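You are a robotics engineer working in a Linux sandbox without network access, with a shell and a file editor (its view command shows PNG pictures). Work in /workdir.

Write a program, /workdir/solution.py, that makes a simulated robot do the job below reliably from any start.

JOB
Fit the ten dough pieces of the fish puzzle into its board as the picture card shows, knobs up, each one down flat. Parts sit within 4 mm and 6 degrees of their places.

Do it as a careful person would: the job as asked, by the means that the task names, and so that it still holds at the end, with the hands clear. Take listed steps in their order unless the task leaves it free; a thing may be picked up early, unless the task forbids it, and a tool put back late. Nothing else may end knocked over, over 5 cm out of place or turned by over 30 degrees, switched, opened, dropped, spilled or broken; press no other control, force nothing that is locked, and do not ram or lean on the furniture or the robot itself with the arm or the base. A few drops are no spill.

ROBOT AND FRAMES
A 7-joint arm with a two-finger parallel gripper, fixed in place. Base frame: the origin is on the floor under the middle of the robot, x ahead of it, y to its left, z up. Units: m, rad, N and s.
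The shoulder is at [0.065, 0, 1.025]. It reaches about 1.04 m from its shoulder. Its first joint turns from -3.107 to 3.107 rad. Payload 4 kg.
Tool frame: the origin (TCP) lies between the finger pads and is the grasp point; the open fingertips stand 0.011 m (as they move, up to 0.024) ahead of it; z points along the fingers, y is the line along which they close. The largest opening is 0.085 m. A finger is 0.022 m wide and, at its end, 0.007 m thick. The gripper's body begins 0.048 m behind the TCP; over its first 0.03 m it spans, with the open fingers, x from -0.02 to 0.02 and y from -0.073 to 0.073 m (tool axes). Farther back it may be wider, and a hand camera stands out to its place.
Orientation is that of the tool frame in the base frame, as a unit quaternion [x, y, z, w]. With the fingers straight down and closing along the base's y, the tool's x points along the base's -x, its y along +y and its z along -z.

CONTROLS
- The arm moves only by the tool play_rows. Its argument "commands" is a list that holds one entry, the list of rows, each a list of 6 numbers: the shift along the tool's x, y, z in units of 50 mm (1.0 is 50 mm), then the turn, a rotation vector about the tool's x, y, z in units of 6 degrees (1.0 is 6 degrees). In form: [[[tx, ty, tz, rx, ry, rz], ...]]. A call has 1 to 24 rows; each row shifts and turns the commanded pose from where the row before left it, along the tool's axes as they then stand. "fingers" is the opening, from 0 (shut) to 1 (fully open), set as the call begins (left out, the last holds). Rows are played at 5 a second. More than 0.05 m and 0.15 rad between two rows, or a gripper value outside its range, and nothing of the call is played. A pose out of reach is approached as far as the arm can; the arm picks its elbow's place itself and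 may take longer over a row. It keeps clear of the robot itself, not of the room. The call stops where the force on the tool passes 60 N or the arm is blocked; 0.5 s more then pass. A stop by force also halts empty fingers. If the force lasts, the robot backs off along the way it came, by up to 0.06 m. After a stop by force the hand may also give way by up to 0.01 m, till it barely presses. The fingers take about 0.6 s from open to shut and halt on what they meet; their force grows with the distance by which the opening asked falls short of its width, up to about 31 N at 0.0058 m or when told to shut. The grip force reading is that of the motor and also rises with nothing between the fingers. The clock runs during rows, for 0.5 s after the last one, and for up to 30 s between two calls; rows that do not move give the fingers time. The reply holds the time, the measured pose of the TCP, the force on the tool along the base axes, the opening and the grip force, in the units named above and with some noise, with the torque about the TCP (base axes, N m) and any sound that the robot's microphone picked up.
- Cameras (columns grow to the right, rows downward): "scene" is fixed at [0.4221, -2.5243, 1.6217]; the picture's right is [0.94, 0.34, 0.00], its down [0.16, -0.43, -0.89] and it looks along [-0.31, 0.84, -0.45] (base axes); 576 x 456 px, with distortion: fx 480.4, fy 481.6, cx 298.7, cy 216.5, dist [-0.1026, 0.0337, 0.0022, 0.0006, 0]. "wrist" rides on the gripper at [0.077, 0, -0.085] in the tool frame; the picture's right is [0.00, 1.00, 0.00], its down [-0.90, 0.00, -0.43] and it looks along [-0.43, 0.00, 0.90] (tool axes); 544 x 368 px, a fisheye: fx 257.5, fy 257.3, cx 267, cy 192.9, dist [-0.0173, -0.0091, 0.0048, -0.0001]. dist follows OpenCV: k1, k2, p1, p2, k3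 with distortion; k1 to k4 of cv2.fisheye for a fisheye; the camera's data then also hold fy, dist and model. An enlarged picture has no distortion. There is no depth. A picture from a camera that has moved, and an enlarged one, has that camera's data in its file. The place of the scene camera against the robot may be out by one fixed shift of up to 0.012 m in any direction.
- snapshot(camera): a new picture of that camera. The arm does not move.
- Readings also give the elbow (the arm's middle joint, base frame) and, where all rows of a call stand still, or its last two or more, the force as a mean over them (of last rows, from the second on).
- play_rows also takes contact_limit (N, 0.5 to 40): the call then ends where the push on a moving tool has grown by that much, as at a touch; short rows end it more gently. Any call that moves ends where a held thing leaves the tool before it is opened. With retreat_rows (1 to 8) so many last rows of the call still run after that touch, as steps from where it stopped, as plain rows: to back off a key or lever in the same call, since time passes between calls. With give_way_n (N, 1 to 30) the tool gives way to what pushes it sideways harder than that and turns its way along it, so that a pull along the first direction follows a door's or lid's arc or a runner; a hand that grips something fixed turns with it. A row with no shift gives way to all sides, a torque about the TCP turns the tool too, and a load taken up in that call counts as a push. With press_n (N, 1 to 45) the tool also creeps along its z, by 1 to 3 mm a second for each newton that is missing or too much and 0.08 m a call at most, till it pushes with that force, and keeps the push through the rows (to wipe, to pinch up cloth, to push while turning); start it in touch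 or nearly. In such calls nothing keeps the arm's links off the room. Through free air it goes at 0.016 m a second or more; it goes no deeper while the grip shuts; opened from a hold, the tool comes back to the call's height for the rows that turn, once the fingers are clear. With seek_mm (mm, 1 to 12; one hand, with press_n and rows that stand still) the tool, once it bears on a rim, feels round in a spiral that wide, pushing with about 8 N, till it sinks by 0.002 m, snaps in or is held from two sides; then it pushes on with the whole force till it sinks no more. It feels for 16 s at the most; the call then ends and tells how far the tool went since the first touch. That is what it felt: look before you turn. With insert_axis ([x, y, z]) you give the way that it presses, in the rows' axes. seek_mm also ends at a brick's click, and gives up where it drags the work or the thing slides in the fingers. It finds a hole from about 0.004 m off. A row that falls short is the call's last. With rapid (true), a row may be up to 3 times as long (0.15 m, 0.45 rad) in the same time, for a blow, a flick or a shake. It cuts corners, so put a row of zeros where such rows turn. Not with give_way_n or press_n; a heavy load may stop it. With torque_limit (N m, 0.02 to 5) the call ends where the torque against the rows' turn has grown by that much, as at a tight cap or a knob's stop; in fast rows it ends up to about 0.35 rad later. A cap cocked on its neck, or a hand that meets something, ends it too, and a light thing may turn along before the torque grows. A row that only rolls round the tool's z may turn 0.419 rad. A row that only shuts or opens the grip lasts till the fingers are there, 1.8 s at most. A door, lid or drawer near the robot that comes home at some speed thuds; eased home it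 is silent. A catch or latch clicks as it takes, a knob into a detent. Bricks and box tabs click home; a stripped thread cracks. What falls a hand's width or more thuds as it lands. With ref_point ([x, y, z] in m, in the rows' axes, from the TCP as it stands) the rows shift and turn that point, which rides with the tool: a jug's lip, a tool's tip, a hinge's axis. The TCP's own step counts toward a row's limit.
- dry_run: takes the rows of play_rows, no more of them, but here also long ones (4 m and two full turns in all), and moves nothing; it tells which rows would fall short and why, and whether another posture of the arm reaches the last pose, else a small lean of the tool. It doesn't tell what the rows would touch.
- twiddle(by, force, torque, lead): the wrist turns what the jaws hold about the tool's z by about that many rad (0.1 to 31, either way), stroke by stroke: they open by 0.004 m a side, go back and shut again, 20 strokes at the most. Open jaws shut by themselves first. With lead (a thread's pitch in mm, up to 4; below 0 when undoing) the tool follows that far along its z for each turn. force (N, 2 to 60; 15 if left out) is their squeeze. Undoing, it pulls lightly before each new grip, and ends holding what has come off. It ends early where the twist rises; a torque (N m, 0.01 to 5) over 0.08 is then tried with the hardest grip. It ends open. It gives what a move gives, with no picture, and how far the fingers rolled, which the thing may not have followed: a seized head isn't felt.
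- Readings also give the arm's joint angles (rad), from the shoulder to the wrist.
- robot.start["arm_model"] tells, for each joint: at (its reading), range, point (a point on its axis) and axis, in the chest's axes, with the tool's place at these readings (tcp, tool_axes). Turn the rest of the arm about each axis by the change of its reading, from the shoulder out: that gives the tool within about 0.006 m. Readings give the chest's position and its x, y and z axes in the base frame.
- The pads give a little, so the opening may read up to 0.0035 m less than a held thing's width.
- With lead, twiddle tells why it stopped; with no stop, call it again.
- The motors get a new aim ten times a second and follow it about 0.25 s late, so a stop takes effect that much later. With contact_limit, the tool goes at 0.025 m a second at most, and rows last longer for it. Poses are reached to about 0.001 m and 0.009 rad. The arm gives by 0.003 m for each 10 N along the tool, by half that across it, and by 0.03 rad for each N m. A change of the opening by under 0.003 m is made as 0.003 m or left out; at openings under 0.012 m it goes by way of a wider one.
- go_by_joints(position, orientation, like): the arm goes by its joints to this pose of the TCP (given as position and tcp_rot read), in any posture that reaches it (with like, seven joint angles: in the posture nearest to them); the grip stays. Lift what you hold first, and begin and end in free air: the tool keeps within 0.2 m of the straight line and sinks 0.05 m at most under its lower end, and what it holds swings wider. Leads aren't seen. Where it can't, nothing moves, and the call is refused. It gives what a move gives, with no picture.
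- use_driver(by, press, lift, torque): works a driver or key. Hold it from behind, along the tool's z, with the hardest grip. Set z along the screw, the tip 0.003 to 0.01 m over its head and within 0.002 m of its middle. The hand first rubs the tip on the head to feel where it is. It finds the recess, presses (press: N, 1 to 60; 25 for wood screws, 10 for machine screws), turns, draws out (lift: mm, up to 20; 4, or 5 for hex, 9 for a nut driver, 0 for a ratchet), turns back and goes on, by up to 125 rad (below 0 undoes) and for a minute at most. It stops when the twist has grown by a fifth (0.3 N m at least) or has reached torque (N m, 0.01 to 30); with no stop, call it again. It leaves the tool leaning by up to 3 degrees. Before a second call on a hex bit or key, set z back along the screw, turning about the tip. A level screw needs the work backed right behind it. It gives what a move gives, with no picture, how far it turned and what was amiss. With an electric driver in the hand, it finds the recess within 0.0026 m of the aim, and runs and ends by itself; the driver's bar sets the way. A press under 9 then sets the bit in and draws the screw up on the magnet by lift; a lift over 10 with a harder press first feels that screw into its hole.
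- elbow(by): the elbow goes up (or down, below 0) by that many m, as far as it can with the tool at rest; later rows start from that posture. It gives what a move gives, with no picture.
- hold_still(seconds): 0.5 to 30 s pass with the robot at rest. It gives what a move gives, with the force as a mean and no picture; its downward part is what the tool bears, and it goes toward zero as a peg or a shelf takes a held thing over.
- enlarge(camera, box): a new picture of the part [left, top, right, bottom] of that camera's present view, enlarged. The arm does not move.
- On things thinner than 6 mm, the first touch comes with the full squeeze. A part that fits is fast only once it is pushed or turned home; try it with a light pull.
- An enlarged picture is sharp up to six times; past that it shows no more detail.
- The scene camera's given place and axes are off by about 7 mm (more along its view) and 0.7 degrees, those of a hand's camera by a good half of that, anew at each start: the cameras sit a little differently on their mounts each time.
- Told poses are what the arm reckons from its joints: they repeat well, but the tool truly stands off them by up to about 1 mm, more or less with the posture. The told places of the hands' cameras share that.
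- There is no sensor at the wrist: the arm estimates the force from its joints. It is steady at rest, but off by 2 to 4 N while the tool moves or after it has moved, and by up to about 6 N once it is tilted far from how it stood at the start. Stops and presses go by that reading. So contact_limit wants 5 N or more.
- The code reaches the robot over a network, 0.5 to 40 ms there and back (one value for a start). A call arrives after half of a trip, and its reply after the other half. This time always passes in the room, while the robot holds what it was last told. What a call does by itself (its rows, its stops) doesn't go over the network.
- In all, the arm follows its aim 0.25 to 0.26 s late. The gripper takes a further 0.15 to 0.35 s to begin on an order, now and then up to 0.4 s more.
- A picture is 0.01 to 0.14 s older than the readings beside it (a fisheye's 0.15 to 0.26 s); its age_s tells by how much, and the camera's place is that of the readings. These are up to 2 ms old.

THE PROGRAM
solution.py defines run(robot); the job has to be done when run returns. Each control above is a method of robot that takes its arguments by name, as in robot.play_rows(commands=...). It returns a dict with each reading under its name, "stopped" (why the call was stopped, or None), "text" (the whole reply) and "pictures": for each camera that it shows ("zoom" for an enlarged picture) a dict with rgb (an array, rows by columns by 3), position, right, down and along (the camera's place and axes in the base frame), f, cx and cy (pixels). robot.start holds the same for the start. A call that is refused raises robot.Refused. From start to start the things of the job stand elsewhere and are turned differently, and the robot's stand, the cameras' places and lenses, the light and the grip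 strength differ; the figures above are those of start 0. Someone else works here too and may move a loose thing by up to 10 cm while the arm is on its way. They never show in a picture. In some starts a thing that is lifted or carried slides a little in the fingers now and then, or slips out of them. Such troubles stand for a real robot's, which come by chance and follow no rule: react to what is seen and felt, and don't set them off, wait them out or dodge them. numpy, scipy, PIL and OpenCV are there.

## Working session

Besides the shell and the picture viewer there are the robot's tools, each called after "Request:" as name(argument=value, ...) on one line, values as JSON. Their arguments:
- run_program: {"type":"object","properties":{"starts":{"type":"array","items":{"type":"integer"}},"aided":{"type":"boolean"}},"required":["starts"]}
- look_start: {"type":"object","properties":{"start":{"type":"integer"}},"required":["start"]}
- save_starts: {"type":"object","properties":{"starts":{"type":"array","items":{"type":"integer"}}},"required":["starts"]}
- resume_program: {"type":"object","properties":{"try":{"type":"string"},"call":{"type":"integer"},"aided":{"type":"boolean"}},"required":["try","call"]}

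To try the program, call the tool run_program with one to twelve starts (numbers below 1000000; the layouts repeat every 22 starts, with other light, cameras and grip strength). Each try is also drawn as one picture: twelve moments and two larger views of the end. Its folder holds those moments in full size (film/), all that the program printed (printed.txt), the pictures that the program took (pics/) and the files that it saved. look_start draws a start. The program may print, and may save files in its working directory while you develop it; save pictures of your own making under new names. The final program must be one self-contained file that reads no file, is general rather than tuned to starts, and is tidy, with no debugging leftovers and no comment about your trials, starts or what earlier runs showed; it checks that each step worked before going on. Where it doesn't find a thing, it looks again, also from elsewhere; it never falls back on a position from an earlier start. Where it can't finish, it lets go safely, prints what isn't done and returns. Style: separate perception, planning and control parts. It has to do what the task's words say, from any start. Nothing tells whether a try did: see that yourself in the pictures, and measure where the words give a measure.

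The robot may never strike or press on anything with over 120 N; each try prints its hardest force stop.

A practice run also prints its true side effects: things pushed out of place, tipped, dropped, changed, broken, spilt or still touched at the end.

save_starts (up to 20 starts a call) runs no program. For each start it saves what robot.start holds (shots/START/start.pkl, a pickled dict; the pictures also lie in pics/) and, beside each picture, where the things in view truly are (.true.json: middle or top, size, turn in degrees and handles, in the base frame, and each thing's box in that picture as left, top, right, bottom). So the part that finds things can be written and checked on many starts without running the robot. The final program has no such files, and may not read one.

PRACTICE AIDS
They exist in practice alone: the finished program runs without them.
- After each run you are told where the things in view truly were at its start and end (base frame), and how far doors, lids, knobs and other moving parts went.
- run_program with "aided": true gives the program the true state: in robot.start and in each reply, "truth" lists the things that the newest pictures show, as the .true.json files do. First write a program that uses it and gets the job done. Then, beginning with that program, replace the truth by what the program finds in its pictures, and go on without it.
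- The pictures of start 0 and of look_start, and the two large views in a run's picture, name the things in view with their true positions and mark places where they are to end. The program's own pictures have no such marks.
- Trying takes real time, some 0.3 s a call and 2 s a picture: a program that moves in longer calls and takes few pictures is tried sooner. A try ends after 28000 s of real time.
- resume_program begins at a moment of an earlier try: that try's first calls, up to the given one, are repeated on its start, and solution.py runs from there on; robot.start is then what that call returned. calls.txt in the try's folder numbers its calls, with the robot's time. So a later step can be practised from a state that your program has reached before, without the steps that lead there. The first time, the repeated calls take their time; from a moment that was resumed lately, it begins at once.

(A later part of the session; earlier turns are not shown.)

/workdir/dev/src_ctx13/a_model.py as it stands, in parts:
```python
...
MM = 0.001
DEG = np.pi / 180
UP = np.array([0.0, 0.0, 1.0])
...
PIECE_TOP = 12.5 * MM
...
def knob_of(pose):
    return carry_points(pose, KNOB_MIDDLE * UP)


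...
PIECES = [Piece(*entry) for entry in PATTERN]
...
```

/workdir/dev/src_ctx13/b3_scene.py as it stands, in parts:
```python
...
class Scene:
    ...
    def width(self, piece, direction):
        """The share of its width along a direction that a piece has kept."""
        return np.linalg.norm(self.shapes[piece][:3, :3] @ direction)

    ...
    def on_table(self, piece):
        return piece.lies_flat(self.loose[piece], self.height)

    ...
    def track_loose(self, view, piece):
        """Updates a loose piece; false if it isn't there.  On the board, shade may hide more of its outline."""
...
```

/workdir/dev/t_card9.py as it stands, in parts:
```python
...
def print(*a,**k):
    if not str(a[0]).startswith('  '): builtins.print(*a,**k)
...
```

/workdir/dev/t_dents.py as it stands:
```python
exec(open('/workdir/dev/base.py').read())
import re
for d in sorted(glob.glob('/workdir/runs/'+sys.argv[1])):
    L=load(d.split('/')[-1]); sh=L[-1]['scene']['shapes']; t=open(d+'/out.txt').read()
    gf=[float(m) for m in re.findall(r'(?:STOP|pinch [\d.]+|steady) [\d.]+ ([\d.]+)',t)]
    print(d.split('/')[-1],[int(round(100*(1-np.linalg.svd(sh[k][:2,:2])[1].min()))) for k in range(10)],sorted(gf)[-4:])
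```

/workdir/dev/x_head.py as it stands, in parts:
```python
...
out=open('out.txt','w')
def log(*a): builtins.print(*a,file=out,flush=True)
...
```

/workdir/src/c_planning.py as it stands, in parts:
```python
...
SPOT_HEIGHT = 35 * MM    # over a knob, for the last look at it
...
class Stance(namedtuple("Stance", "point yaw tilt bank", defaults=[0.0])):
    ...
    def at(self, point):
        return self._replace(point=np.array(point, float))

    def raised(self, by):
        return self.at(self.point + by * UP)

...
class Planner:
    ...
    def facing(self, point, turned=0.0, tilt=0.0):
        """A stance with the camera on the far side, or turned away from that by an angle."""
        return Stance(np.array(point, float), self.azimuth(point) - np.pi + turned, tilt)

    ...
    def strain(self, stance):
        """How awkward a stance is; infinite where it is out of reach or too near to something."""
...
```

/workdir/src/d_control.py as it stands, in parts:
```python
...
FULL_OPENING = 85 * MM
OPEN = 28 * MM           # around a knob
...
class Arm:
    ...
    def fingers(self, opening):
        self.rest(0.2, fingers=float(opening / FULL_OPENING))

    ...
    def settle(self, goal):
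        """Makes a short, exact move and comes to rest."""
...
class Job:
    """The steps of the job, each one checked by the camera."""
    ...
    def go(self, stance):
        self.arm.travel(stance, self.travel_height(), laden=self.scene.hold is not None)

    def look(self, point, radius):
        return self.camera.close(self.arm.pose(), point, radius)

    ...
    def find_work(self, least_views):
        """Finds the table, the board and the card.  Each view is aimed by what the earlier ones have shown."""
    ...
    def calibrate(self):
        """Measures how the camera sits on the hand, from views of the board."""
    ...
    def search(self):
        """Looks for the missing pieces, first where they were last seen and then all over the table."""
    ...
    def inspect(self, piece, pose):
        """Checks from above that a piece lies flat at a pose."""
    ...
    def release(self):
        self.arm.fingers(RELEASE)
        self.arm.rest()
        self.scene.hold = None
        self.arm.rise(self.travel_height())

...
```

Request:
run_program(starts=[106,113,114,115,116,117,118,119,120,121,122,123])

```text
start 106: the program ran to its end; ended at 517 s after 489 calls; force stops 0; side effects: none; picture: runs/089_start106/film.png
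truly, at the start (base frame, m): puzzle board middle [0.519, 0.375, 0.738], turned -44.0 degrees; puzzle piece middle [0.694, 0.232, 0.747], turned -13.0 degrees; puzzle piece middle [0.286, 0.304, 0.747], turned 31.0 degrees; puzzle piece middle [0.781, 0.166, 0.747], turned 45.0 degrees; puzzle piece middle [0.397, 0.66, 0.747], turned -61.0 degrees; puzzle piece middle [0.439, 0.197, 0.747], turned -30.0 degrees; puzzle piece middle [0.329, 0.515, 0.747], turned -15.0 degrees; puzzle piece middle [0.615, 0.02, 0.747], turned -167.0 degrees; puzzle piece middle [0.257, 0.411, 0.747], turned -17.0 degrees; puzzle piece middle [0.527, 0.108, 0.747], turned 149.0 degrees; puzzle piece middle [0.173, 0.491, 0.747], turned -76.0 degrees
truly, at the end (base frame, m): puzzle board middle [0.519, 0.375, 0.738], turned -44.0 degrees; puzzle piece middle [0.452, 0.441, 0.755], turned -44.0 degrees; puzzle piece middle [0.508, 0.426, 0.755], turned -44.0 degrees; puzzle piece middle [0.471, 0.387, 0.755], turned -45.0 degrees; puzzle piece middle [0.544, 0.39, 0.755], turned -45.0 degrees; puzzle piece middle [0.505, 0.351, 0.755], turned -45.0 degrees; puzzle piece middle [0.556, 0.341, 0.755], turned -45.0 degrees; puzzle piece middle [0.608, 0.324, 0.755], turned -44.0 degrees; puzzle piece middle [0.568, 0.287, 0.755], turned -44.0 degrees; puzzle piece middle [0.579, 0.417, 0.755], turned -44.0 degrees; puzzle piece middle [0.476, 0.32, 0.755], turned -45.0 degrees; picture card middle [0.771, 0.506, 0.858], turned -51.0 degrees
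truly, parts that move: mini oven door turns from 0 (shut) to 88 (open) degrees: -0 at the start, -0 to -0 on the way, -0 at the end; top drawer slides from 0 (shut) to 475 (open) mm: 0 at the start, 0 to 0 on the way, 0 at the end
The red upper front: a move was cut short (stopped in row 5: the held thing left the tool; the commanded pose is now the measured one).
All ten pieces are down flat in their places.
calls 489 pics 101 real 309 attempts [1, 2, 1, 1, 1, 1, 1, 1, 1, 1]
worst offset [1.63 1.36]

start 113: the program ran to its end; ended at 471 s after 466 calls; force stops 0; side effects: none; picture: runs/089_start113/film.png
truly, at the start (base frame, m): puzzle board middle [0.448, 0.428, 0.738], turned -43.0 degrees; puzzle piece middle [0.683, 0.2, 0.747], turned 110.0 degrees; puzzle piece middle [0.205, 0.418, 0.747], turned 116.0 degrees; puzzle piece middle [0.544, 0.109, 0.747], turned -32.0 degrees; puzzle piece middle [0.219, 0.738, 0.747], turned -114.0 degrees; puzzle piece middle [0.374, 0.223, 0.747], turned 7.0 degrees; puzzle piece middle [0.182, 0.619, 0.747], turned -59.0 degrees; puzzle piece middle [0.25, 0.516, 0.747], turned -53.0 degrees; puzzle piece middle [0.557, 0.234, 0.747], turned 68.0 degrees; puzzle piece middle [0.112, 0.442, 0.747], turned 22.0 degrees
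truly, at the end (base frame, m): puzzle board middle [0.448, 0.428, 0.738], turned -43.0 degrees; puzzle piece middle [0.38, 0.492, 0.755], turned -43.0 degrees; puzzle piece middle [0.437, 0.479, 0.755], turned -43.0 degrees; puzzle piece middle [0.4, 0.438, 0.755], turned -42.0 degrees; puzzle piece middle [0.473, 0.443, 0.755], turned -42.0 degrees; puzzle piece middle [0.437, 0.405, 0.755], turned -42.0 degrees; puzzle piece middle [0.487, 0.395, 0.755], turned -43.0 degrees; puzzle piece middle [0.538, 0.38, 0.755], turned -43.0 degrees; puzzle piece middle [0.5, 0.341, 0.755], turned -43.0 degrees; puzzle piece middle [0.508, 0.471, 0.755], turned -42.0 degrees; puzzle piece middle [0.408, 0.372, 0.755], turned -42.0 degrees; picture card middle [0.557, 0.673, 0.858], turned -45.0 degrees
truly, parts that move: mini oven door turns from 0 (shut) to 88 (open) degrees: -0 at the start, -0 to -0 on the way, -0 at the end; top drawer slides from 0 (shut) to 475 (open) mm: 0 at the start, 0 to 0 on the way, 0 at the end
All ten pieces are down flat in their places.
calls 466 pics 102 real 303 attempts [1, 1, 1, 1, 1, 1, 1, 1, 1, 1]
worst offset [0.75 0.85]

start 114: the program ran to its end; ended at 636 s after 593 calls; force stops 0; side effects: none; picture: runs/089_start114/film.png
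truly, at the start (base frame, m): puzzle board middle [0.527, 0.379, 0.738], turned -49.0 degrees; puzzle piece middle [0.737, 0.216, 0.747], turned -64.0 degrees; puzzle piece middle [0.338, 0.282, 0.747], turned 103.0 degrees; puzzle piece middle [0.53, 0.07, 0.747], turned -162.0 degrees; puzzle piece middle [0.371, 0.67, 0.747], turned 55.0 degrees; puzzle piece middle [0.444, 0.168, 0.747], turned -35.0 degrees; puzzle piece middle [0.359, 0.532, 0.747], turned 140.0 degrees; puzzle piece middle [0.667, 0.021, 0.747], turned 113.0 degrees; puzzle piece middle [0.284, 0.565, 0.747], turned -37.0 degrees; puzzle piece middle [0.583, 0.134, 0.747], turned 147.0 degrees; puzzle piece middle [0.248, 0.437, 0.747], turned 35.0 degrees; picture card middle [0.7, 0.582, 0.858], turned -49.0 degrees
truly, at the end (base frame, m): puzzle board middle [0.527, 0.379, 0.738], turned -49.0 degrees; puzzle piece middle [0.466, 0.451, 0.755], turned -49.0 degrees; puzzle piece middle [0.521, 0.431, 0.755], turned -49.0 degrees; puzzle piece middle [0.48, 0.394, 0.755], turned -49.0 degrees; puzzle piece middle [0.553, 0.393, 0.755], turned -49.0 degrees; puzzle piece middle [0.514, 0.358, 0.755], turned -49.0 degrees; puzzle piece middle [0.562, 0.343, 0.755], turned -48.0 degrees; puzzle piece middle [0.612, 0.321, 0.755], turned -48.0 degrees; puzzle piece middle [0.569, 0.286, 0.755], turned -49.0 degrees; puzzle piece middle [0.591, 0.416, 0.755], turned -49.0 degrees; puzzle piece middle [0.481, 0.329, 0.755], turned -49.0 degrees; picture card middle [0.7, 0.582, 0.858], turned -49.0 degrees
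truly, parts that move: mini oven door turns from 0 (shut) to 88 (open) degrees: -0 at the start, -0 to -0 on the way, -0 at the end
The orange lower tail: a move was cut short (stopped in row 5: the held thing left the tool; the commanded pose is now the measured one).
The orange upper middle: a move was cut short (stopped in row 5: the held thing left the tool; the commanded pose is now the measured one).
The orange upper middle: a move was cut short (stopped in row 5: the held thing left the tool; the commanded pose is now the measured one).
The green rear: a move was cut short (stopped in row 5: the held thing left the tool; the commanded pose is now the measured one).
The blue lower front: a move was cut short (stopped in row 5: the held thing left the tool; the commanded pose is now the measured one).
All ten pieces are down flat in their places.
calls 593 pics 119 real 360 attempts [1, 1, 2, 3, 1, 2, 1, 2, 1, 1]
worst offset [2.26 1.1 ]

start 115: the program ran to its end; ended at 507 s after 484 calls; force stops 0; side effects: none; picture: runs/089_start115/film.png
truly, at the start (base frame, m): puzzle board middle [0.409, 0.431, 0.738], turned -39.0 degrees; puzzle piece middle [0.687, 0.291, 0.747], turned 32.0 degrees; puzzle piece middle [0.256, 0.311, 0.747], turned -154.0 degrees; puzzle piece middle [0.618, 0.132, 0.747], turned 147.0 degrees; puzzle piece middle [0.221, 0.674, 0.747], turned 41.0 degrees; puzzle piece middle [0.466, 0.073, 0.747], turned -111.0 degrees; puzzle piece middle [0.233, 0.548, 0.747], turned -53.0 degrees; puzzle piece middle [0.522, 0.187, 0.747], turned -25.0 degrees; puzzle piece middle [0.164, 0.42, 0.747], turned -148.0 degrees; puzzle piece middle [0.34, 0.227, 0.747], turned -60.0 degrees; puzzle piece middle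 [0.035, 0.512, 0.747], turned -44.0 degrees
truly, at the end (base frame, m): puzzle board middle [0.409, 0.431, 0.738], turned -39.0 degrees; puzzle piece middle [0.338, 0.491, 0.755], turned -39.0 degrees; puzzle piece middle [0.395, 0.481, 0.755], turned -39.0 degrees; puzzle piece middle [0.36, 0.438, 0.755], turned -39.0 degrees; puzzle piece middle [0.432, 0.448, 0.755], turned -39.0 degrees; puzzle piece middle [0.399, 0.407, 0.755], turned -39.0 degrees; puzzle piece middle [0.449, 0.401, 0.755], turned -39.0 degrees; puzzle piece middle [0.503, 0.389, 0.755], turned -39.0 degrees; puzzle piece middle [0.466, 0.349, 0.755], turned -39.0 degrees; puzzle piece middle [0.465, 0.479, 0.755], turned -39.0 degrees; puzzle piece middle [0.373, 0.373, 0.755], turned -39.0 degrees; picture card middle [0.621, 0.604, 0.858], turned -40.0 degrees
truly, parts that move: mini oven door turns from 0 (shut) to 88 (open) degrees: -0 at the start, -0 to -0 on the way, -0 at the end; top drawer slides from 0 (shut) to 475 (open) mm: 0 at the start, 0 to 0 on the way, 0 at the end
All ten pieces are down flat in their places.
calls 484 pics 97 real 303 attempts [1, 1, 1, 1, 1, 1, 1, 1, 1, 1]
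worst offset [1.28 0.67]

start 116: the program ran to its end; ended at 570 s after 527 calls; force stops 0; side effects: none; picture: runs/089_start116/film.png
truly, at the start (base frame, m): puzzle board middle [0.491, 0.424, 0.738], turned -43.0 degrees; puzzle piece middle [0.616, 0.219, 0.747], turned 117.0 degrees; puzzle piece middle [0.325, 0.316, 0.747], turned -142.0 degrees; puzzle piece middle [0.576, 0.034, 0.747], turned 97.0 degrees; puzzle piece middle [0.391, 0.656, 0.747], turned 138.0 degrees; puzzle piece middle [0.431, 0.216, 0.747], turned 147.0 degrees; puzzle piece middle [0.276, 0.626, 0.747], turned 180.0 degrees; puzzle piece middle [0.472, 0.132, 0.747], turned 71.0 degrees; puzzle piece middle [0.247, 0.258, 0.747], turned 17.0 degrees; puzzle piece middle [0.659, 0.125, 0.747], turned 124.0 degrees; puzzle piece middle [0.212, 0.434, 0.747], turned -30.0 degrees
truly, at the end (base frame, m): puzzle board middle [0.491, 0.424, 0.738], turned -43.0 degrees; puzzle piece middle [0.424, 0.489, 0.755], turned -44.0 degrees; puzzle piece middle [0.481, 0.476, 0.755], turned -44.0 degrees; puzzle piece middle [0.443, 0.435, 0.755], turned -44.0 degrees; puzzle piece middle [0.516, 0.441, 0.755], turned -45.0 degrees; puzzle piece middle [0.48, 0.402, 0.755], turned -44.0 degrees; puzzle piece middle [0.529, 0.392, 0.755], turned -43.0 degrees; puzzle piece middle [0.581, 0.376, 0.755], turned -43.0 degrees; puzzle piece middle [0.542, 0.338, 0.755], turned -43.0 degrees; puzzle piece middle [0.551, 0.468, 0.755], turned -43.0 degrees; puzzle piece middle [0.449, 0.369, 0.755], turned -43.0 degrees; picture card middle [0.691, 0.585, 0.858], turned -37.0 degrees
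The green rear: it is not where it was.
All ten pieces are down flat in their places.
calls 527 pics 108 real 339 attempts [1, 1, 1, 1, 1, 2, 1, 1, 1, 1]
worst offset [1.14 1.8 ]

start 117: the program ran to its end; ended at 570 s after 536 calls; force stops 0; side effects: none; picture: runs/089_start117/film.png
truly, at the start (base frame, m): puzzle board middle [0.517, 0.386, 0.738], turned -45.0 degrees; puzzle piece middle [0.773, 0.268, 0.747], turned 106.0 degrees; puzzle piece middle [0.407, 0.206, 0.747], turned -114.0 degrees; puzzle piece middle [0.558, 0.067, 0.747], turned 64.0 degrees; puzzle piece middle [0.466, 0.628, 0.747], turned 42.0 degrees; puzzle piece middle [0.663, 0.134, 0.747], turned 6.0 degrees; puzzle piece middle [0.288, 0.542, 0.747], turned -48.0 degrees; puzzle piece middle [0.779, 0.127, 0.747], turned 138.0 degrees; puzzle piece middle [0.237, 0.459, 0.747], turned 35.0 degrees; puzzle piece middle [0.477, 0.102, 0.747], turned 34.0 degrees; puzzle piece middle [0.347, 0.646, 0.747], turned -86.0 degrees; picture card middle [0.744, 0.537, 0.858], turned -44.0 degrees
truly, at the end (base frame, m): puzzle board middle [0.517, 0.386, 0.738], turned -45.0 degrees; puzzle piece middle [0.451, 0.452, 0.755], turned -44.0 degrees; puzzle piece middle [0.507, 0.437, 0.755], turned -45.0 degrees; puzzle piece middle [0.47, 0.397, 0.755], turned -46.0 degrees; puzzle piece middle [0.541, 0.401, 0.755], turned -45.0 degrees; puzzle piece middle [0.503, 0.363, 0.755], turned -44.0 degrees; puzzle piece middle [0.554, 0.352, 0.755], turned -45.0 degrees; puzzle piece middle [0.606, 0.334, 0.755], turned -44.0 degrees; puzzle piece middle [0.565, 0.297, 0.755], turned -45.0 degrees; puzzle piece middle [0.577, 0.427, 0.755], turned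 -45.0 degrees; puzzle piece middle [0.474, 0.332, 0.755], turned -45.0 degrees; picture card middle [0.744, 0.537, 0.858], turned -44.0 degrees
truly, parts that move: top drawer slides from 0 (shut) to 475 (open) mm: 0 at the start, 0 to 0 on the way, 0 at the end; mini oven door turns from 0 (shut) to 88 (open) degrees: -0 at the start, -0 to -0 on the way, -0 at the end; second drawer slides from 0 (shut) to 475 (open) mm: 0 at the start, 0 to 0 on the way, 0 at the end
The pink lower middle: the grip is too weak.
The yellow head: it has slid in the fingers.
All ten pieces are down flat in their places.
calls 536 pics 103 real 328 attempts [2, 1, 1, 1, 2, 1, 1, 1, 1, 1]
worst offset [1.61 1.17]

start 118: the program ran to its end; ended at 524 s after 500 calls; force stops 0; side effects: none; picture: runs/089_start118/film.png
truly, at the start (base frame, m): puzzle board middle [0.504, 0.394, 0.738], turned -48.0 degrees; puzzle piece middle [0.769, 0.308, 0.747], turned -122.0 degrees; puzzle piece middle [0.347, 0.291, 0.747], turned -165.0 degrees; puzzle piece middle [0.665, 0.04, 0.747], turned 44.0 degrees; puzzle piece middle [0.434, 0.704, 0.747], turned 154.0 degrees; puzzle piece middle [0.408, 0.183, 0.747], turned 102.0 degrees; puzzle piece middle [0.492, 0.118, 0.747], turned 171.0 degrees; puzzle piece middle [0.239, 0.349, 0.747], turned -14.0 degrees; puzzle piece middle [0.692, 0.226, 0.747], turned 180.0 degrees; puzzle piece middle [0.347, 0.556, 0.747], turned -110.0 degrees
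truly, at the end (base frame, m): puzzle board middle [0.504, 0.394, 0.738], turned -48.0 degrees; puzzle piece middle [0.442, 0.464, 0.755], turned -48.0 degrees; puzzle piece middle [0.498, 0.446, 0.755], turned -47.0 degrees; puzzle piece middle [0.458, 0.409, 0.755], turned -48.0 degrees; puzzle piece middle [0.53, 0.408, 0.755], turned -47.0 degrees; puzzle piece middle [0.491, 0.372, 0.755], turned -48.0 degrees; puzzle piece middle [0.539, 0.357, 0.755], turned -48.0 degrees; puzzle piece middle [0.59, 0.337, 0.755], turned -49.0 degrees; puzzle piece middle [0.547, 0.303, 0.755], turned -49.0 degrees; puzzle piece middle [0.567, 0.432, 0.755], turned -48.0 degrees; puzzle piece middle [0.459, 0.342, 0.755], turned -48.0 degrees; picture card middle [0.774, 0.54, 0.858], turned -45.0 degrees
truly, parts that move: mini oven door turns from 0 (shut) to 88 (open) degrees: -0 at the start, -0 to -0 on the way, -0 at the end
All ten pieces are down flat in their places.
calls 500 pics 102 real 311 attempts [1, 1, 1, 1, 1, 1, 1, 1, 1, 1]
worst offset [1.46 0.98]

start 119: the program ran to its end; ended at 485 s after 481 calls; force stops 0; side effects: none; picture: runs/089_start119/film.png
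truly, at the start (base frame, m): puzzle board middle [0.407, 0.435, 0.738], turned -41.0 degrees; puzzle piece middle [0.655, 0.313, 0.747], turned -98.0 degrees; puzzle piece middle [0.145, 0.509, 0.747], turned -28.0 degrees; puzzle piece middle [0.467, 0.196, 0.747], turned -68.0 degrees; puzzle piece middle [0.299, 0.722, 0.747], turned -36.0 degrees; puzzle piece middle [0.34, 0.235, 0.747], turned -147.0 degrees; puzzle piece middle [0.093, 0.63, 0.747], turned 110.0 degrees; puzzle piece middle [0.48, 0.073, 0.747], turned 112.0 degrees; puzzle piece middle [0.135, 0.384, 0.747], turned -103.0 degrees; puzzle piece middle [0.559, 0.142, 0.747], turned 32.0 degrees; puzzle piece middle [0.087, 0.453, 0.747], turned 44.0 degrees
truly, at the end (base frame, m): puzzle board middle [0.407, 0.435, 0.738], turned -41.0 degrees; puzzle piece middle [0.337, 0.497, 0.755], turned -41.0 degrees; puzzle piece middle [0.394, 0.486, 0.755], turned -41.0 degrees; puzzle piece middle [0.358, 0.445, 0.755], turned -41.0 degrees; puzzle piece middle [0.431, 0.452, 0.755], turned -40.0 degrees; puzzle piece middle [0.396, 0.412, 0.755], turned -40.0 degrees; puzzle piece middle [0.447, 0.403, 0.755], turned -40.0 degrees; puzzle piece middle [0.499, 0.39, 0.755], turned -40.0 degrees; puzzle piece middle [0.461, 0.35, 0.755], turned -40.0 degrees; puzzle piece middle [0.465, 0.481, 0.755], turned -42.0 degrees; puzzle piece middle [0.368, 0.378, 0.755], turned -40.0 degrees; picture card middle [0.595, 0.619, 0.858], turned -40.0 degrees
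All ten pieces are down flat in their places.
calls 481 pics 106 real 308 attempts [1, 1, 1, 1, 1, 1, 1, 1, 1, 1]
worst offset [1.07 1.22]

start 120: the program ran to its end; ended at 502 s after 486 calls; force stops 0; side effects: none; picture: runs/089_start120/film.png
truly, at the start (base frame, m): puzzle board middle [0.558, 0.403, 0.738], turned -46.0 degrees; puzzle piece middle [0.862, 0.28, 0.747], turned -71.0 degrees; puzzle piece middle [0.318, 0.487, 0.747], turned 147.0 degrees; puzzle piece middle [0.545, 0.142, 0.747], turned 26.0 degrees; puzzle piece middle [0.35, 0.685, 0.747], turned 69.0 degrees; puzzle piece middle [0.441, 0.239, 0.747], turned -15.0 degrees; puzzle piece middle [0.292, 0.313, 0.747], turned -71.0 degrees; puzzle piece middle [0.721, 0.245, 0.747], turned 56.0 degrees; puzzle piece middle [0.238, 0.56, 0.747], turned 171.0 degrees; puzzle piece middle [0.643, 0.107, 0.747], turned -107.0 degrees; puzzle piece middle [0.393, 0.59, 0.747], turned -26.0 degrees
truly, at the end (base frame, m): puzzle board middle [0.558, 0.403, 0.738], turned -46.0 degrees; puzzle piece middle [0.493, 0.471, 0.755], turned -47.0 degrees; puzzle piece middle [0.55, 0.454, 0.755], turned -47.0 degrees; puzzle piece middle [0.51, 0.417, 0.755], turned -46.0 degrees; puzzle piece middle [0.583, 0.417, 0.755], turned -46.0 degrees; puzzle piece middle [0.544, 0.381, 0.755], turned -47.0 degrees; puzzle piece middle [0.593, 0.368, 0.755], turned -46.0 degrees; puzzle piece middle [0.646, 0.35, 0.755], turned -46.0 degrees; puzzle piece middle [0.604, 0.314, 0.755], turned -47.0 degrees; puzzle piece middle [0.62, 0.442, 0.755], turned -46.0 degrees; puzzle piece middle [0.514, 0.349, 0.755], turned -47.0 degrees; picture card middle [0.661,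 0.643, 0.858], turned -40.0 degrees
All ten pieces are down flat in their places.
calls 486 pics 102 real 305 attempts [1, 1, 1, 1, 1, 1, 1, 1, 1, 1]
worst offset [1.04 1.19]

start 121: the program ran to its end; ended at 801 s after 733 calls; force stops 0; side effects: none; picture: runs/089_start121/film.png
truly, at the start (base frame, m): puzzle board middle [0.561, 0.472, 0.738], turned -40.0 degrees; puzzle piece middle [0.682, 0.207, 0.747], turned 29.0 degrees; puzzle piece middle [0.299, 0.539, 0.747], turned -21.0 degrees; puzzle piece middle [0.566, 0.182, 0.747], turned 17.0 degrees; puzzle piece middle [0.428, 0.662, 0.747], turned -73.0 degrees; puzzle piece middle [0.445, 0.305, 0.747], turned -9.0 degrees; puzzle piece middle [0.183, 0.555, 0.747], turned 154.0 degrees; puzzle piece middle [0.831, 0.321, 0.747], turned -136.0 degrees; puzzle piece middle [0.339, 0.383, 0.747], turned -38.0 degrees; puzzle piece middle [0.623, 0.084, 0.747], turned 158.0 degrees; puzzle piece middle [0.234, 0.472, 0.747], turned 7.0 degrees
truly, at the end (base frame, m): puzzle board middle [0.561, 0.472, 0.738], turned -40.0 degrees; puzzle piece middle [0.49, 0.533, 0.755], turned -40.0 degrees; puzzle piece middle [0.547, 0.523, 0.755], turned -40.0 degrees; puzzle piece middle [0.512, 0.48, 0.755], turned -40.0 degrees; puzzle piece middle [0.584, 0.489, 0.755], turned -40.0 degrees; puzzle piece middle [0.55, 0.448, 0.755], turned -39.0 degrees; puzzle piece middle [0.6, 0.441, 0.755], turned -39.0 degrees; puzzle piece middle [0.653, 0.427, 0.755], turned -41.0 degrees; puzzle piece middle [0.616, 0.387, 0.755], turned -40.0 degrees; puzzle piece middle [0.619, 0.517, 0.755], turned -40.0 degrees; puzzle piece middle [0.522, 0.415, 0.755], turned -40.0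 degrees; picture card middle [0.745, 0.658, 0.858], turned -50.0 degrees
The red upper front: a move was cut short (stopped in row 12: the held thing left the tool; the commanded pose is now the measured one).
The red belly fin: it is not where it was.
The red upper front: a move was cut short (stopped in row 12: the held thing left the tool; the commanded pose is now the measured one).
The yellow head: a move was cut short (the held thing left the tool; the commanded pose is now the measured one).
The red upper front: the grip is too weak.
The blue lower front: it catches on an edge.
All ten pieces are down flat in their places.
calls 733 pics 136 real 439 attempts [1, 6, 2, 1, 1, 1, 1, 1, 1, 2]
worst offset [0.95 1.32]

start 122: the program ran to its end; ended at 548 s after 499 calls; force stops 0; side effects: none; picture: runs/089_start122/film.png
truly, at the start (base frame, m): puzzle board middle [0.627, 0.391, 0.738], turned -44.0 degrees; puzzle piece middle [0.865, 0.272, 0.747], turned -149.0 degrees; puzzle piece middle [0.444, 0.261, 0.747], turned 114.0 degrees; puzzle piece middle [0.676, 0.067, 0.747], turned 102.0 degrees; puzzle piece middle [0.446, 0.607, 0.747], turned 106.0 degrees; puzzle piece middle [0.542, 0.208, 0.747], turned -107.0 degrees; puzzle piece middle [0.321, 0.541, 0.747], turned 40.0 degrees; puzzle piece middle [0.759, 0.224, 0.747], turned -174.0 degrees; puzzle piece middle [0.417, 0.487, 0.747], turned -102.0 degrees; puzzle piece middle [0.836, 0.143, 0.747], turned 67.0 degrees; puzzle piece middle [0.217, 0.514, 0.747], turned 94.0 degrees
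truly, at the end (base frame, m): puzzle board middle [0.627, 0.391, 0.738], turned -44.0 degrees; puzzle piece middle [0.561, 0.457, 0.755], turned -45.0 degrees; puzzle piece middle [0.618, 0.443, 0.755], turned -45.0 degrees; puzzle piece middle [0.579, 0.404, 0.755], turned -45.0 degrees; puzzle piece middle [0.651, 0.406, 0.755], turned -44.0 degrees; puzzle piece middle [0.614, 0.369, 0.755], turned -44.0 degrees; puzzle piece middle [0.664, 0.358, 0.755], turned -45.0 degrees; puzzle piece middle [0.716, 0.341, 0.755], turned -44.0 degrees; puzzle piece middle [0.676, 0.304, 0.755], turned -44.0 degrees; puzzle piece middle [0.687, 0.433, 0.755], turned -45.0 degrees; puzzle piece middle [0.585, 0.337, 0.755], turned -44.0 degrees; picture card middle [0.812, 0.584, 0.858], turned -31.0 degrees
truly, parts that move: mini oven door turns from 0 (shut) to 88 (open) degrees: -0 at the start, -0 to -0 on the way, -0 at the end; top drawer slides from 0 (shut) to 475 (open) mm: 0 at the start, 0 to 0 on the way, 0 at the end
The pink lower middle: it is not where it was.
All ten pieces are down flat in their places.
calls 499 pics 98 real 328 attempts [1, 1, 1, 1, 2, 1, 1, 1, 2, 1]
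worst offset [0.92 0.68]

start 123: the program ran to its end; ended at 602 s after 539 calls; force stops 0; side effects: none; picture: runs/089_start123/film.png
truly, at the start (base frame, m): puzzle board middle [0.589, 0.47, 0.738], turned -43.0 degrees; puzzle piece middle [0.852, 0.279, 0.747], turned 132.0 degrees; puzzle piece middle [0.38, 0.405, 0.747], turned 163.0 degrees; puzzle piece middle [0.666, 0.132, 0.747], turned -113.0 degrees; puzzle piece middle [0.456, 0.729, 0.747], turned 34.0 degrees; puzzle piece middle [0.501, 0.223, 0.747], turned 132.0 degrees; puzzle piece middle [0.375, 0.627, 0.747], turned 48.0 degrees; puzzle piece middle [0.691, 0.28, 0.747], turned 115.0 degrees; puzzle piece middle [0.266, 0.473, 0.747], turned -94.0 degrees; puzzle piece middle [0.756, 0.208, 0.747], turned -29.0 degrees; puzzle piece middle [0.338, 0.536, 0.747], turned -178.0 degrees
truly, at the end (base frame, m): puzzle board middle [0.589, 0.47, 0.738], turned -43.0 degrees; puzzle piece middle [0.522, 0.534, 0.755], turned -43.0 degrees; puzzle piece middle [0.579, 0.52, 0.755], turned -43.0 degrees; puzzle piece middle [0.541, 0.48, 0.755], turned -43.0 degrees; puzzle piece middle [0.614, 0.486, 0.755], turned -43.0 degrees; puzzle piece middle [0.578, 0.447, 0.755], turned -44.0 degrees; puzzle piece middle [0.628, 0.437, 0.755], turned -42.0 degrees; puzzle piece middle [0.68, 0.421, 0.755], turned -44.0 degrees; puzzle piece middle [0.641, 0.384, 0.755], turned -43.0 degrees; puzzle piece middle [0.649, 0.514, 0.755], turned -43.0 degrees; puzzle piece middle [0.548, 0.414, 0.755], turned -43.0 degrees; picture card middle [0.846, 0.594, 0.858], turned -46.0 degrees
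All ten pieces are down flat in their places.
calls 539 pics 100 real 363 attempts [2, 1, 1, 1, 1, 1, 2, 1, 1, 1]
worst offset [1.21 0.92]
```

```bash
cd /workdir && python dev/t_dents.py '089*' && python - <<'E'
import glob,re,numpy as np
T={d.split('/')[-1]:open(d+'/out.txt').read() for d in sorted(glob.glob('/workdir/runs/08[59]*'))}
def low(name,pat,k=4,hi=False):
    v=[(float(m),r.split('start')[1]) for r,t in T.items() for m in re.findall(pat,t)]
    v.sort(reverse=hi); print(name,len(v),'median',np.median([a for a,_ in v]),v[:k])
low('find board score',r'find board ([\d.]+)')
low('find board support',r'find board [\d.]+ ([\d.]+)')
low('cal support',r'cal \[.*\] ([\d.]+)')
low('mount misfit',r'mount .* ([\d.]+)\n',hi=True)
low('track board support',r'   board \[.*\] ([\d.]+)',6)
low('loose support',r'   loose \[.*?\] ([\d.]+)',10)
low('pinched support',r'   pinched \[.*?\] ([\d.]+)',6)
low('held support',r'   held \[.*?\] ([\d.]+)',6)
for w in ('SHORT','UNFOLD','REFUSED','ROUTE','tumbled','STOP'): print(w,sum(t.count(w) for t in T.values()),end='; ')
E
```

```text
089_start106 [0, 0, 1, 0, 0, 0, 0, 0, 0, 0] [6.1, 6.4, 6.6, 6.8]
089_start113 [0, 0, 1, 0, 0, 0, 0, 0, 0, 0] [5.1, 5.2, 5.7, 7.6]
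089_start114 [0, 0, 1, 0, 0, 0, 0, 1, 0, 0] [5.7, 5.9, 6.0, 6.6]
089_start115 [0, 0, 0, 0, 0, 0, 0, 0, 0, 0] [6.1, 6.2, 6.9, 8.8]
089_start116 [0, 0, 0, 0, 0, 0, 0, 0, 1, 0] [6.1, 6.8, 6.8, 7.0]
089_start117 [0, 0, 0, 0, 16, 0, 0, 0, 1, 0] [6.6, 6.8, 7.8, 7.8]
089_start118 [0, 0, 1, 1, 0, 0, 1, 1, 1, 0] [7.1, 7.3, 7.7, 7.7]
089_start119 [0, 0, 1, 0, 0, 0, 1, 0, 1, 0] [6.2, 6.8, 7.2, 8.2]
089_start120 [0, 0, 1, 0, 15, 0, 0, 0, 1, 0] [6.3, 6.4, 7.1, 7.3]
089_start121 [0, 24, 1, 0, 0, 0, 0, 0, 0, 0] [7.1, 7.3, 8.2, 8.8]
089_start122 [0, 0, 1, 0, 0, 0, 0, 0, 2, 0] [6.8, 7.0, 7.2, 8.1]
089_start123 [0, 0, 0, 0, 0, 0, 2, 0, 1, 0] [6.7, 7.2, 7.4, 7.4]
find board score 24 median 0.825 [(0.67, '120'), (0.72, '98'), (0.73, '119'), (0.77, '115')]
find board support 24 median 0.97 [(0.93, '98'), (0.94, '120'), (0.95, '100'), (0.95, '113')]
cal support 144 median 0.98 [(0.91, '114'), (0.92, '106'), (0.92, '113'), (0.92, '116')]
mount misfit 24 median 0.51 [(1.14, '90'), (0.82, '94'), (0.82, '113'), (0.81, '97')]
track board support 802 median 0.93 [(0.61, '117'), (0.66, '120'), (0.68, '90'), (0.74, '118'), (0.74, '97'), (0.76, '113')]
loose support 279 median 0.97 [(0.0, '116'), (0.0, '121'), (0.0, '122'), (0.0, '92'), (0.71, '90'), (0.77, '92'), (0.78, '117'), (0.78, '98'), (0.8, '117'), (0.8, '120')]
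pinched support 269 median 0.95 [(0.72, '98'), (0.78, '116'), (0.78, '120'), (0.78, '121'), (0.79, '122'), (0.79, '91')]
held support 776 median 0.92 [(0.0, '98'), (0.11, '98'), (0.18, '106'), (0.22, '90'), (0.25, '98'), (0.34, '116')]
SHORT 0; UNFOLD 0; REFUSED 0; ROUTE 2; tumbled 0; STOP 35; 
```

```bash
cd /workdir && for s in 117 120; do echo == $s; awk '/^CARRY/{p=($0~/pink/)} p' runs/089_start$s/out.txt | grep -v 'travel\|neighbour\|  pic\|board \[' | cut -c1-170 | head -24; done; echo == 121; awk '/^CARRY/{p=($0~/upper front/)} p' runs/089_start121/out.txt | grep 'CARRY\|pinch\|steady\|STOP\|^The\|confirm' | cut -c1-170 | head -40
```

```text
== 117
CARRY pink lower middle 0.4 8 False t 187.1
   loose [-0.09  0.12 -0.   -0.   -0.   -0.57  0.  ] 0.93 119+0 [1. 1. 1. 1.]
   pinch 11.18 0.0133 4.7
   STOP 0.0113 0.4 [-0.1, -0.7, -0.3] [0.661, 0.1313, 0.7746]
   steady 0.0113 0.0
The pink lower middle: the grip is too weak.
   confirm pink lower middle [-0.05 -0.01 -0.    0.   -0.    0.22 15.9 ] 0.91 137+0 [-0.09 -0.06  0.34  0.12 -0.42 -0.    0.53] 0.92 138+40
CARRY pink lower middle 0.5 8 False t 254.8
   loose [ 0.06 -0.08  0.    0.    0.   -0.23 -0.  ] 0.91 106+0 [0.89 0.95 1.   1.  ]
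   pinch 11.02 0.0125 5.7
   steady 0.0119 3.5
   pinched [-0.15 -0.84 -0.   -0.01  0.   -0.06 -0.97] 0.96 81+0
   held [-0.03 -0.1  -0.   -0.    0.   -0.09 -0.26] 0.98 81+0
   align [-0.18  0.45 33.63 -0.12  0.25 -0.44] seat [ 0.21 -0.14  0.15] slide 0.7 2.9
   held [-0.04 -0.05 -0.   -0.    0.    0.02  0.23] 0.95 80+0
   align [ 0.09  0.49 -0.12 -0.14  0.29  0.2 ] seat [ 0.21 -0.16  0.11] slide 1.0 2.6
   held [ 0.04  0.03 -0.    0.   -0.   -0.01  0.09] 0.95 79+0
   half down -7.239764343580646e-13 2.7 [-1.8, -0.1, 1.8]
   floor [-0.31 -0.01  0.78 -0.14  0.29  0.2 ] [ 0.   -0.38  0.32] [-1.41 -0.75 16.17]
   confirm pink lower middle [ 0.33  0.45  0.    0.    0.    0.6  -0.69] 0.85 128+0 [-0.12 -0.16  0.85  0.44 -0.16  0.05  0.75] 0.87 130+38
== 120
CARRY pink lower middle 1.3 0 False t 362.5
   loose [ 0.03 -0.17 -0.   -0.   -0.   -0.39  0.  ] 0.92 136+0 [1. 1. 1. 1.]
   STOP 0.0143 3.0 [0.5, 0.2, 1.1] [0.4389, 0.2382, 0.7725]
   steady 0.0111 2.0
   pinched [ 0.15  0.09  0.05  0.02 -0.12  0.23  4.26] 0.91 83+0
   held [-0.03 -0.03 -0.   -0.   -0.   -0.    2.08] 0.89 81+0
   align [ 0.23 -1.23 33.76 -0.24  0.12  0.39] seat [-0.56  0.02 -0.42] slide 0.7 1.5
   held [-0.03 -0.03  0.   -0.   -0.   -0.02  0.28] 0.91 84+0
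   align [-0.42 -0.35 -0.17 -0.26  0.07 -0.18] seat [-0.57  0.01 -0.43] slide 0.7 1.3
   held [ 0.07  0.05  0.    0.   -0.    0.07  0.1 ] 0.85 63+0
   half down 1.4369283540816014e-11 0.7 [1.4, 0.5, 0.3]
   floor [-0.32 -0.45 -0.17 -0.26  0.07 -0.18] [-0.47 -0.53 -0.61] [-0.03  0.25 14.32]
   confirm pink lower middle [ 0.52  0.09  0.    0.   -0.   -0.19 14.55] 0.79 119+0 [ 0.09 -0.23  0.67  0.67  0.13  0.03  0.58] 0.85 128+38
== 121
CARRY red upper front 0.0 16 False t 67.5
   pinch 10.9 0.0124 5.1
   steady 0.012 3.2
   pinched [-0.11 -0.05 -0.01  0.02  0.   -0.56  0.16] 0.97 83+0
   STOP 0.0104 0.1 [-2.1, 0.7, 1.7] [0.5117, 0.5227, 0.8308]
The red upper front: a move was cut short (stopped in row 12: the held thing left the tool; the commanded pose is now the measured one).
CARRY red upper front 5.2 16 True t 104.0
   pinch 10.73 0.0124 7.3
   steady 0.0116 5.0
   pinched [-0.16  0.49 -0.03  0.    0.01  0.52  2.27] 0.92 67+0
   confirm red upper front [ 0.36  0.11 -0.    0.   -0.   -0.21  0.07] 0.83 119+0 [-0.06 -0.   -0.18  0.02 -0.2  -0.   -0.15] 0.90 128+33
CARRY red upper front 0.1 16 False t 199.6
   pinch 11.0 0.0128 4.8
   steady 0.012 3.1
   pinched [ 0.47 -0.08 -0.01 -0.   -0.   -0.51 -2.98] 0.85 73+0
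   STOP 0.0108 0.0 [-2.1, 0.3, -0.7] [0.5387, 0.5206, 0.8312]
The red upper front: a move was cut short (stopped in row 12: the held thing left the tool; the commanded pose is now the measured one).
   confirm red belly fin [ 0.03  0.26  0.   -0.    0.    0.36  0.1 ] 0.98 110+0 [-0.19  0.03  0.41 -0.26 -0.2  -0.05  0.23] 0.98 110+22
CARRY red upper front 5.3 16 True t 240.8
   pinch 10.92 0.0124 8.2
   steady 0.0116 4.3
   pinched [ 0.17 -0.31 -0.   -0.01  0.02  0.71  1.44] 0.96 81+0
   confirm red upper front [-0.21  0.48  0.   -0.   -0.   -0.41 -0.26] 0.87 125+0 [-0.02  0.13  0.8  -0.43 -0.15  0.01  0.51] 0.89 127+34
CARRY red upper front 0.3 16 False t 341.0
   pinch 11.0 0.0124 4.1
   STOP 0.0196 0.0 [-3.4, 0.8, 2.4] [0.2999, 0.4762, 0.7748]
   steady 0.0108 0.1
The red upper front: the grip is too weak.
   confirm red upper front [ 0.32 -0.01  0.    0.   -0.   -0.76 23.42] 0.89 127+0 [-0.07 -0.01  0.7   0.01 -0.28 -0.04  0.37] 0.93 133+33
CARRY red upper front 1.5 8 False t 700.3
   pinch 10.79 0.0128 5.8
   steady 0.012 3.1
   pinched [ 0.23  0.43  0.01  0.02 -0.01 -2.35 -2.12] 0.82 61+0
   confirm red upper front [ 0.2  -0.07 -0.    0.    0.    0.29 -1.32] 0.85 121+0 [ 0.13  0.01 -0.22 -0.04  0.39 -0.14 -0.19] 0.90 129+33
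```

```bash
cd /workdir && cat > dev/t_jolt9.py <<'E'
import glob,re,numpy as np,collections
rows=[]
for d in sorted(glob.glob('/workdir/runs/0[5-9]*_start*')):
    try: t=open(d+'/out.txt').read()
    except: continue
    if 'steady' not in t or 'CARRY' not in t: continue
    seen=set()
    for blk in t.split('CARRY ')[1:]:
        h=blk.split('\n')[0].split(); name=' '.join(h[:-5]); tilt=int(h[-4])
        if '   edge' in blk or 'steady' not in blk: continue
        pre=blk.split('steady')[0]; m=re.search(r'pinch ([\d.]+) ([\d.]+) ([\d.]+)',pre); st=re.search(r'steady ([\d.]+) ([\d.]+)',blk)
        lo=re.search(r'loose \[(.*?)\]',pre)
        jolt='STOP' in pre
        if name not in seen: rows.append((d.split('/')[-1],name,tilt,jolt,float(m[1]) if m else np.nan,float(m[2])*1e3 if m else np.nan,float(m[3]) if m else np.nan,float(st[2])))
        if jolt: seen.add(name)
print(len(rows),sum(r[3] for r in rows))
def tab(key):
    c=collections.defaultdict(lambda:[0,0])
    for r in rows: c[key(r)][0]+=r[3]; c[key(r)][1]+=1
    print({k:f'{a}/{b}' for k,(a,b) in sorted(c.items())})
tab(lambda r:r[2]); tab(lambda r:r[1].split(' ',1)[1]); tab(lambda r:-1 if np.isnan(r[4]) else round(r[4]*5)/5); tab(lambda r:-1 if np.isnan(r[6]) else int(r[6])); tab(lambda r:-1 if np.isnan(r[5]) else round((r[5]-r[4])*2.5)/2.5)
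c=collections.Counter(); n=collections.Counter()
for r in rows: c[r[0]]+=r[3]
print(sorted(collections.Counter(c.values()).items()))
E
python dev/t_jolt9.py; ls dev/e*.py | tail -4; cat dev/xb.sh; cat $(ls dev/e[0-9]*.py | sort -V | tail -1)
```

```text
1079 25
{-10: '0/20', 0: '3/49', 8: '4/272', 16: '17/554', 24: '0/114', 32: '1/62', 40: '0/8'}
{'belly fin': '3/98', 'head': '3/123', 'lower front': '2/105', 'lower middle': '6/100', 'lower tail': '2/106', 'rear': '2/109', 'top fin': '2/110', 'upper front': '2/107', 'upper middle': '1/112', 'upper tail': '2/109'}
{-1: '5/5', 7.6: '0/1', 8.8: '0/1', 9.2: '0/4', 9.4: '0/2', 9.6: '0/1', 9.8: '1/6', 10.0: '0/29', 10.2: '0/122', 10.4: '1/188', 10.6: '2/161', 10.8: '10/341', 11.0: '3/113', 11.2: '2/91', 11.4: '1/13', 11.6: '0/1'}
{-1: '5/5', 0: '0/3', 1: '0/1', 2: '0/2', 3: '0/23', 4: '4/194', 5: '3/399', 6: '6/290', 7: '1/112', 8: '3/34', 9: '1/12', 10: '1/2', 14: '1/1', 19: '0/1'}
{-1: '5/5', -0.8: '0/1', 0.0: '0/3', 0.8: '2/30', 1.2: '2/129', 1.6: '6/313', 2.0: '6/271', 2.4: '4/245', 2.8: '0/70', 3.2: '0/11', 3.6: '0/1'}
[(0, 77), (1, 9), (2, 3), (3, 2), (4, 1)]
dev/ev3.py
dev/ev4.py
dev/ev5.py
dev/ev6.py
#!/bin/bash
cd /workdir; cat src/a_model.py src/b1_view.py src/b2_chart.py src/b3_scene.py src/c_planning.py src/d_control.py dev/x_head.py $1 > solution.py; python -m py_compile solution.py
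MODES='ABCD'
def run(robot):
    J=Job(robot); A=J.arm; pl=J.planner; S=J.scene; rng=np.random.default_rng(int(robot.start['pictures']['wrist']['rgb'].sum()))
    J.find_work(); J.calibrate(); J.search()
    f=lambda mm: float(mm*MM/FULL_OPENING)
    def play(rows,**k):
        A.readings=r=robot.play_rows(commands=[rows],**k)
        return '%s%.1f/%.1f'%('STOP:' if r['stopped'] else '',r['grip_width']*1e3,r['grip_force'])
    Z=[[0]*6]
    for i,p in enumerate(PIECES):
        order=[*rng.permutation(4),*rng.permutation(4)]
        for turned,m in zip((0,-25,25,-50,50,-75,75,10,-10),order):
            if p not in S.loose or not S.on_table(p): break
            mode=MODES[m]
            pose=S.loose[p]; a=pl.facing(knob_of(pose),turned*DEG,16*DEG)
            if not pl.strain(a)<8: continue
            try:
                J.go(a.raised(SPOT_HEIGHT)); A.fingers(OPEN)
                if not S.track_loose(J.look(pose[:3,3]+PIECE_TOP*UP,0.07),p): break
                pose=S.loose[p]; a=a.at(knob_of(pose)); A.settle(a.raised(-4*MM) if mode=='D' else a); line=S.pinched[p]=A.pose()[:3,1]@pose[:3,:3]; w0=S.width(p,line)
            except Setback: continue
            rs=[play(Z,fingers=f(11.4 if mode=='C' else 10.8))]
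            up=(3*MM*A.pose()[2,:3]/(50*MM)).tolist()
            rs.append(play(([up+[0,0,0]] if mode=='B' else Z)+Z*17))
            if mode=='B': play([[-u for u in up]+[0,0,0]]+Z)
            for _ in range(3):
                try: J.release(); J.inspect(p,pose); break
                except Setback: pass
            w=S.width(p,line)
            log(i,mode,'%.2f %.2f'%(w0,w),*rs)
            if w<0.96: break
```

```bash
cd /workdir && cat >> dev/t_jolt9.py <<'E'
for k,v in c.items():
    if v: print(k,v,'ask %.2f'%np.nanmedian([r[4] for r in rows if r[0]==k]),end=' | ')
print(); print('asks of clean runs',np.percentile([np.nanmedian([r[4] for r in rows if r[0]==k]) for k,v in c.items() if not v],[5,25,50,75,95]))
E
python dev/t_jolt9.py | tail -2; ls -d runs/087*; cat dev/x_head.py | head -30; ls dev/e[0-9]*.py | sort -V | tail -1; for d in runs/087*; do head -c 600 $d/out.txt; echo; done 2>/dev/null | head -30
```

```text
070_start38 2 ask 11.28 | 071_start49 3 ask 10.85 | 071_start51 1 ask 10.32 | 072_start59 1 ask 11.00 | 072_start62 2 ask 11.29 | 072_start64 1 ask 10.95 | 080_start1006 3 ask 10.84 | 085_start90 1 ask 10.59 | 085_start95 1 ask 11.25 | 085_start97 4 ask 10.72 | 085_start99 1 ask 10.75 | 089_start115 2 ask 10.94 | 089_start117 1 ask 11.00 | 089_start120 1 ask 10.83 | 089_start121 1 ask 10.92 | 
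asks of clean runs [10.208 10.39  10.6   10.805 11.15 ]
runs/087_start1006
runs/087_start38
runs/087_start62
runs/087_start97

import pickle, builtins
K = np.array([1e3, 1e3, 1e3, 57.3, 57.3, 57.3])
np.set_printoptions(precision=3, suppress=True, linewidth=200, legacy='1.25')
def show(s): return f"{np.round(s.fit.params*np.r_[K,100],2)} {s.fit.support:.2f} {s.fit.length}"
def print(*a,**k): pass
out=open('out.txt','w')
def log(*a): builtins.print(*a,file=out,flush=True)
def truth_pose(t,piece=None):
    T=flat(*t['centre'][:2],t['foot_top_z'][0],t['yaw']*DEG)
    if piece is not None: T=T@flat(*-(piece.outline.min(0)+piece.outline.max(0))/2,0,0)
    return T
SIZES=np.array([[0.062,0.093],[0.056,0.058],[0.056,0.064],[0.056,0.062],[0.056,0.064],[0.047,0.09],[0.05,0.055],[0.044,0.06],[0.066,0.042],[0.054,0.042]])
def upd(A,W):
    for t in A.truth or []:
        if t['name']=='puzzle board': W['board']=truth_pose(t)
        if t['name']=='puzzle piece':
            k=min(range(10),key=lambda i:abs(SIZES[i]-t['size'][:2]).sum()); c=[i for i in range(10) if abs(SIZES[i]-t['size'][:2]).sum()<0.0005]
            if len(c)>1:
                if all(i in W for i in c): k=min(c,key=lambda i:np.linalg.norm(W[i][:2,3]-t['centre'][:2]))
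                else: k=[i for i in c if i not in W][0]
            W[k]=truth_pose(t,PIECES[k]); W[k,'t']=t
dev/e40.py
0 A 1.00 1.00 11.9/5.9 11.9/3.4
0 D 1.00 1.00 11.9/5.6 11.9/2.6
0 C 1.00 0.99 12.7/6.0 11.9/2.8
0 B 1.00 1.00 11.9/5.3 11.9/3.5
0 D 1.00 0.99 12.7/6.8 11.6/3.5
0 A 1.00 1.00 11.9/2.2 11.9/3.4
0 B 1.00 1.00 11.9/5.1 11.9/3.6
0 C 0.99 1.00 12.7/6.5 11.9/3.3
2 C 1.00 0.99 12.4/4.8 11.9/3.2
2 B 1.00 0.99 12.7/7.6 STOP:12.4/3.9
2 D 1.00 0.99 12.7/5.5 11.9/2.8
2 D 0.99 0.99 12.4/6.0 STOP:11.6/1.2
2 C 0.99 0.93 12.7/6.7 STOP:13.2/1.0
3 C 1.00 1.00 12.7/3.8 12.4/2.3
3 D 1.00 1.00 11.9/5.4 STOP:13.2/6.2
3 A 1.00 1.00 12.4/6.0 11.6/3.6
3 B 1.00 1.00 12.4/5.5 11.9/3.2
4 B 1.00 1.01 12.4/6.4 11.9/4.2
4 C 
0 C 1.00 1.00 12.4/6.8 12.0/4.2
0 D 1.00 0.98 12.4/10.6 STOP:12.8/6.8
0 A 0.99 0.99 12.4/8.8 11.6/5.5
0 B 0.98 0.96 12.0/8.4 STOP:12.8/6.3
0 B 1.00 0.86 12.0/11.1 STOP:20.8/0.0
2 A 1.00 0.91 12.0/8.6 STOP:12.0/3.5
3 B 1.00 0.92 STOP:12.0/6.2 11.2/2.2
4 C 1.00 1.01 12.8/4.8 12.0/2.9
4 A 1.00 0.91 STOP:12.0/5.2 11.2/3.1
5 B 1.00 0.87 10.4/4.4 STOP:11.2/2.1
6 C 1.00 1.00 12.4/5.0 12.0/3.3
```

```bash
cd /workdir && cat > dev/e41.py <<'E'
import time
MODES='ASHD'
def run(robot):
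    J=Job(robot); A=J.arm; pl=J.planner; S=J.scene; rng=np.random.default_rng(int(robot.start['pictures']['wrist']['rgb'].sum()))
    J.find_work(2); J.calibrate(); J.search()
    f=lambda mm: float(mm*MM/FULL_OPENING)
    texts=set()
    def note(r):
        A.readings=r
        if r['stopped']: texts.add(r['stopped'])
        return '%s%.1f/%.1f'%('STOP:' if r['stopped'] else '',r['grip_width']*1e3,r['grip_force'])
    def play(rows,**k): return note(robot.play_rows(commands=[rows],**k))
    Z=[[0]*6]
    for i,p in enumerate(PIECES):
        order=[*rng.permutation(4),*rng.permutation(4)]
        for turned,m in zip((0,-25,25,-50,50,-75,75,10,-10),order):
            if p not in S.loose or not S.on_table(p): break
            mode=MODES[m]
            pose=S.loose[p]; a=pl.facing(knob_of(pose),turned*DEG,16*DEG)
            if not pl.strain(a)<8: continue
            try:
                J.go(a.raised(SPOT_HEIGHT)); A.fingers(OPEN)
                if not S.track_loose(J.look(pose[:3,3]+PIECE_TOP*UP,0.07),p): break
                pose=S.loose[p]; a=a.at(knob_of(pose)); A.settle(a.raised(-3.5*MM) if mode=='D' else a); line=S.pinched[p]=A.pose()[:3,1]@pose[:3,:3]; w0=S.width(p,line)
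            except Setback: continue
            if mode=='S':
                rs=[play([[0,0,0.004,0,0,0]],fingers=f(10.9))]; time.sleep(4)
            else:
                rs=[play(Z,fingers=f(10.9))]
                rs.append(note(robot.hold_still(seconds=3)) if mode=='H' else play(Z*15))
            rs.append(play(Z*8))
            for _ in range(3):
                try: J.release(); J.inspect(p,pose); break
                except Setback: pass
            w=S.width(p,line)
            log(i,mode,'%.2f %.2f'%(w0,w),*rs)
            if w<0.95: break
    log('#',texts)
E
dev/xb.sh dev/e41.py && echo built
```

```text
built
```

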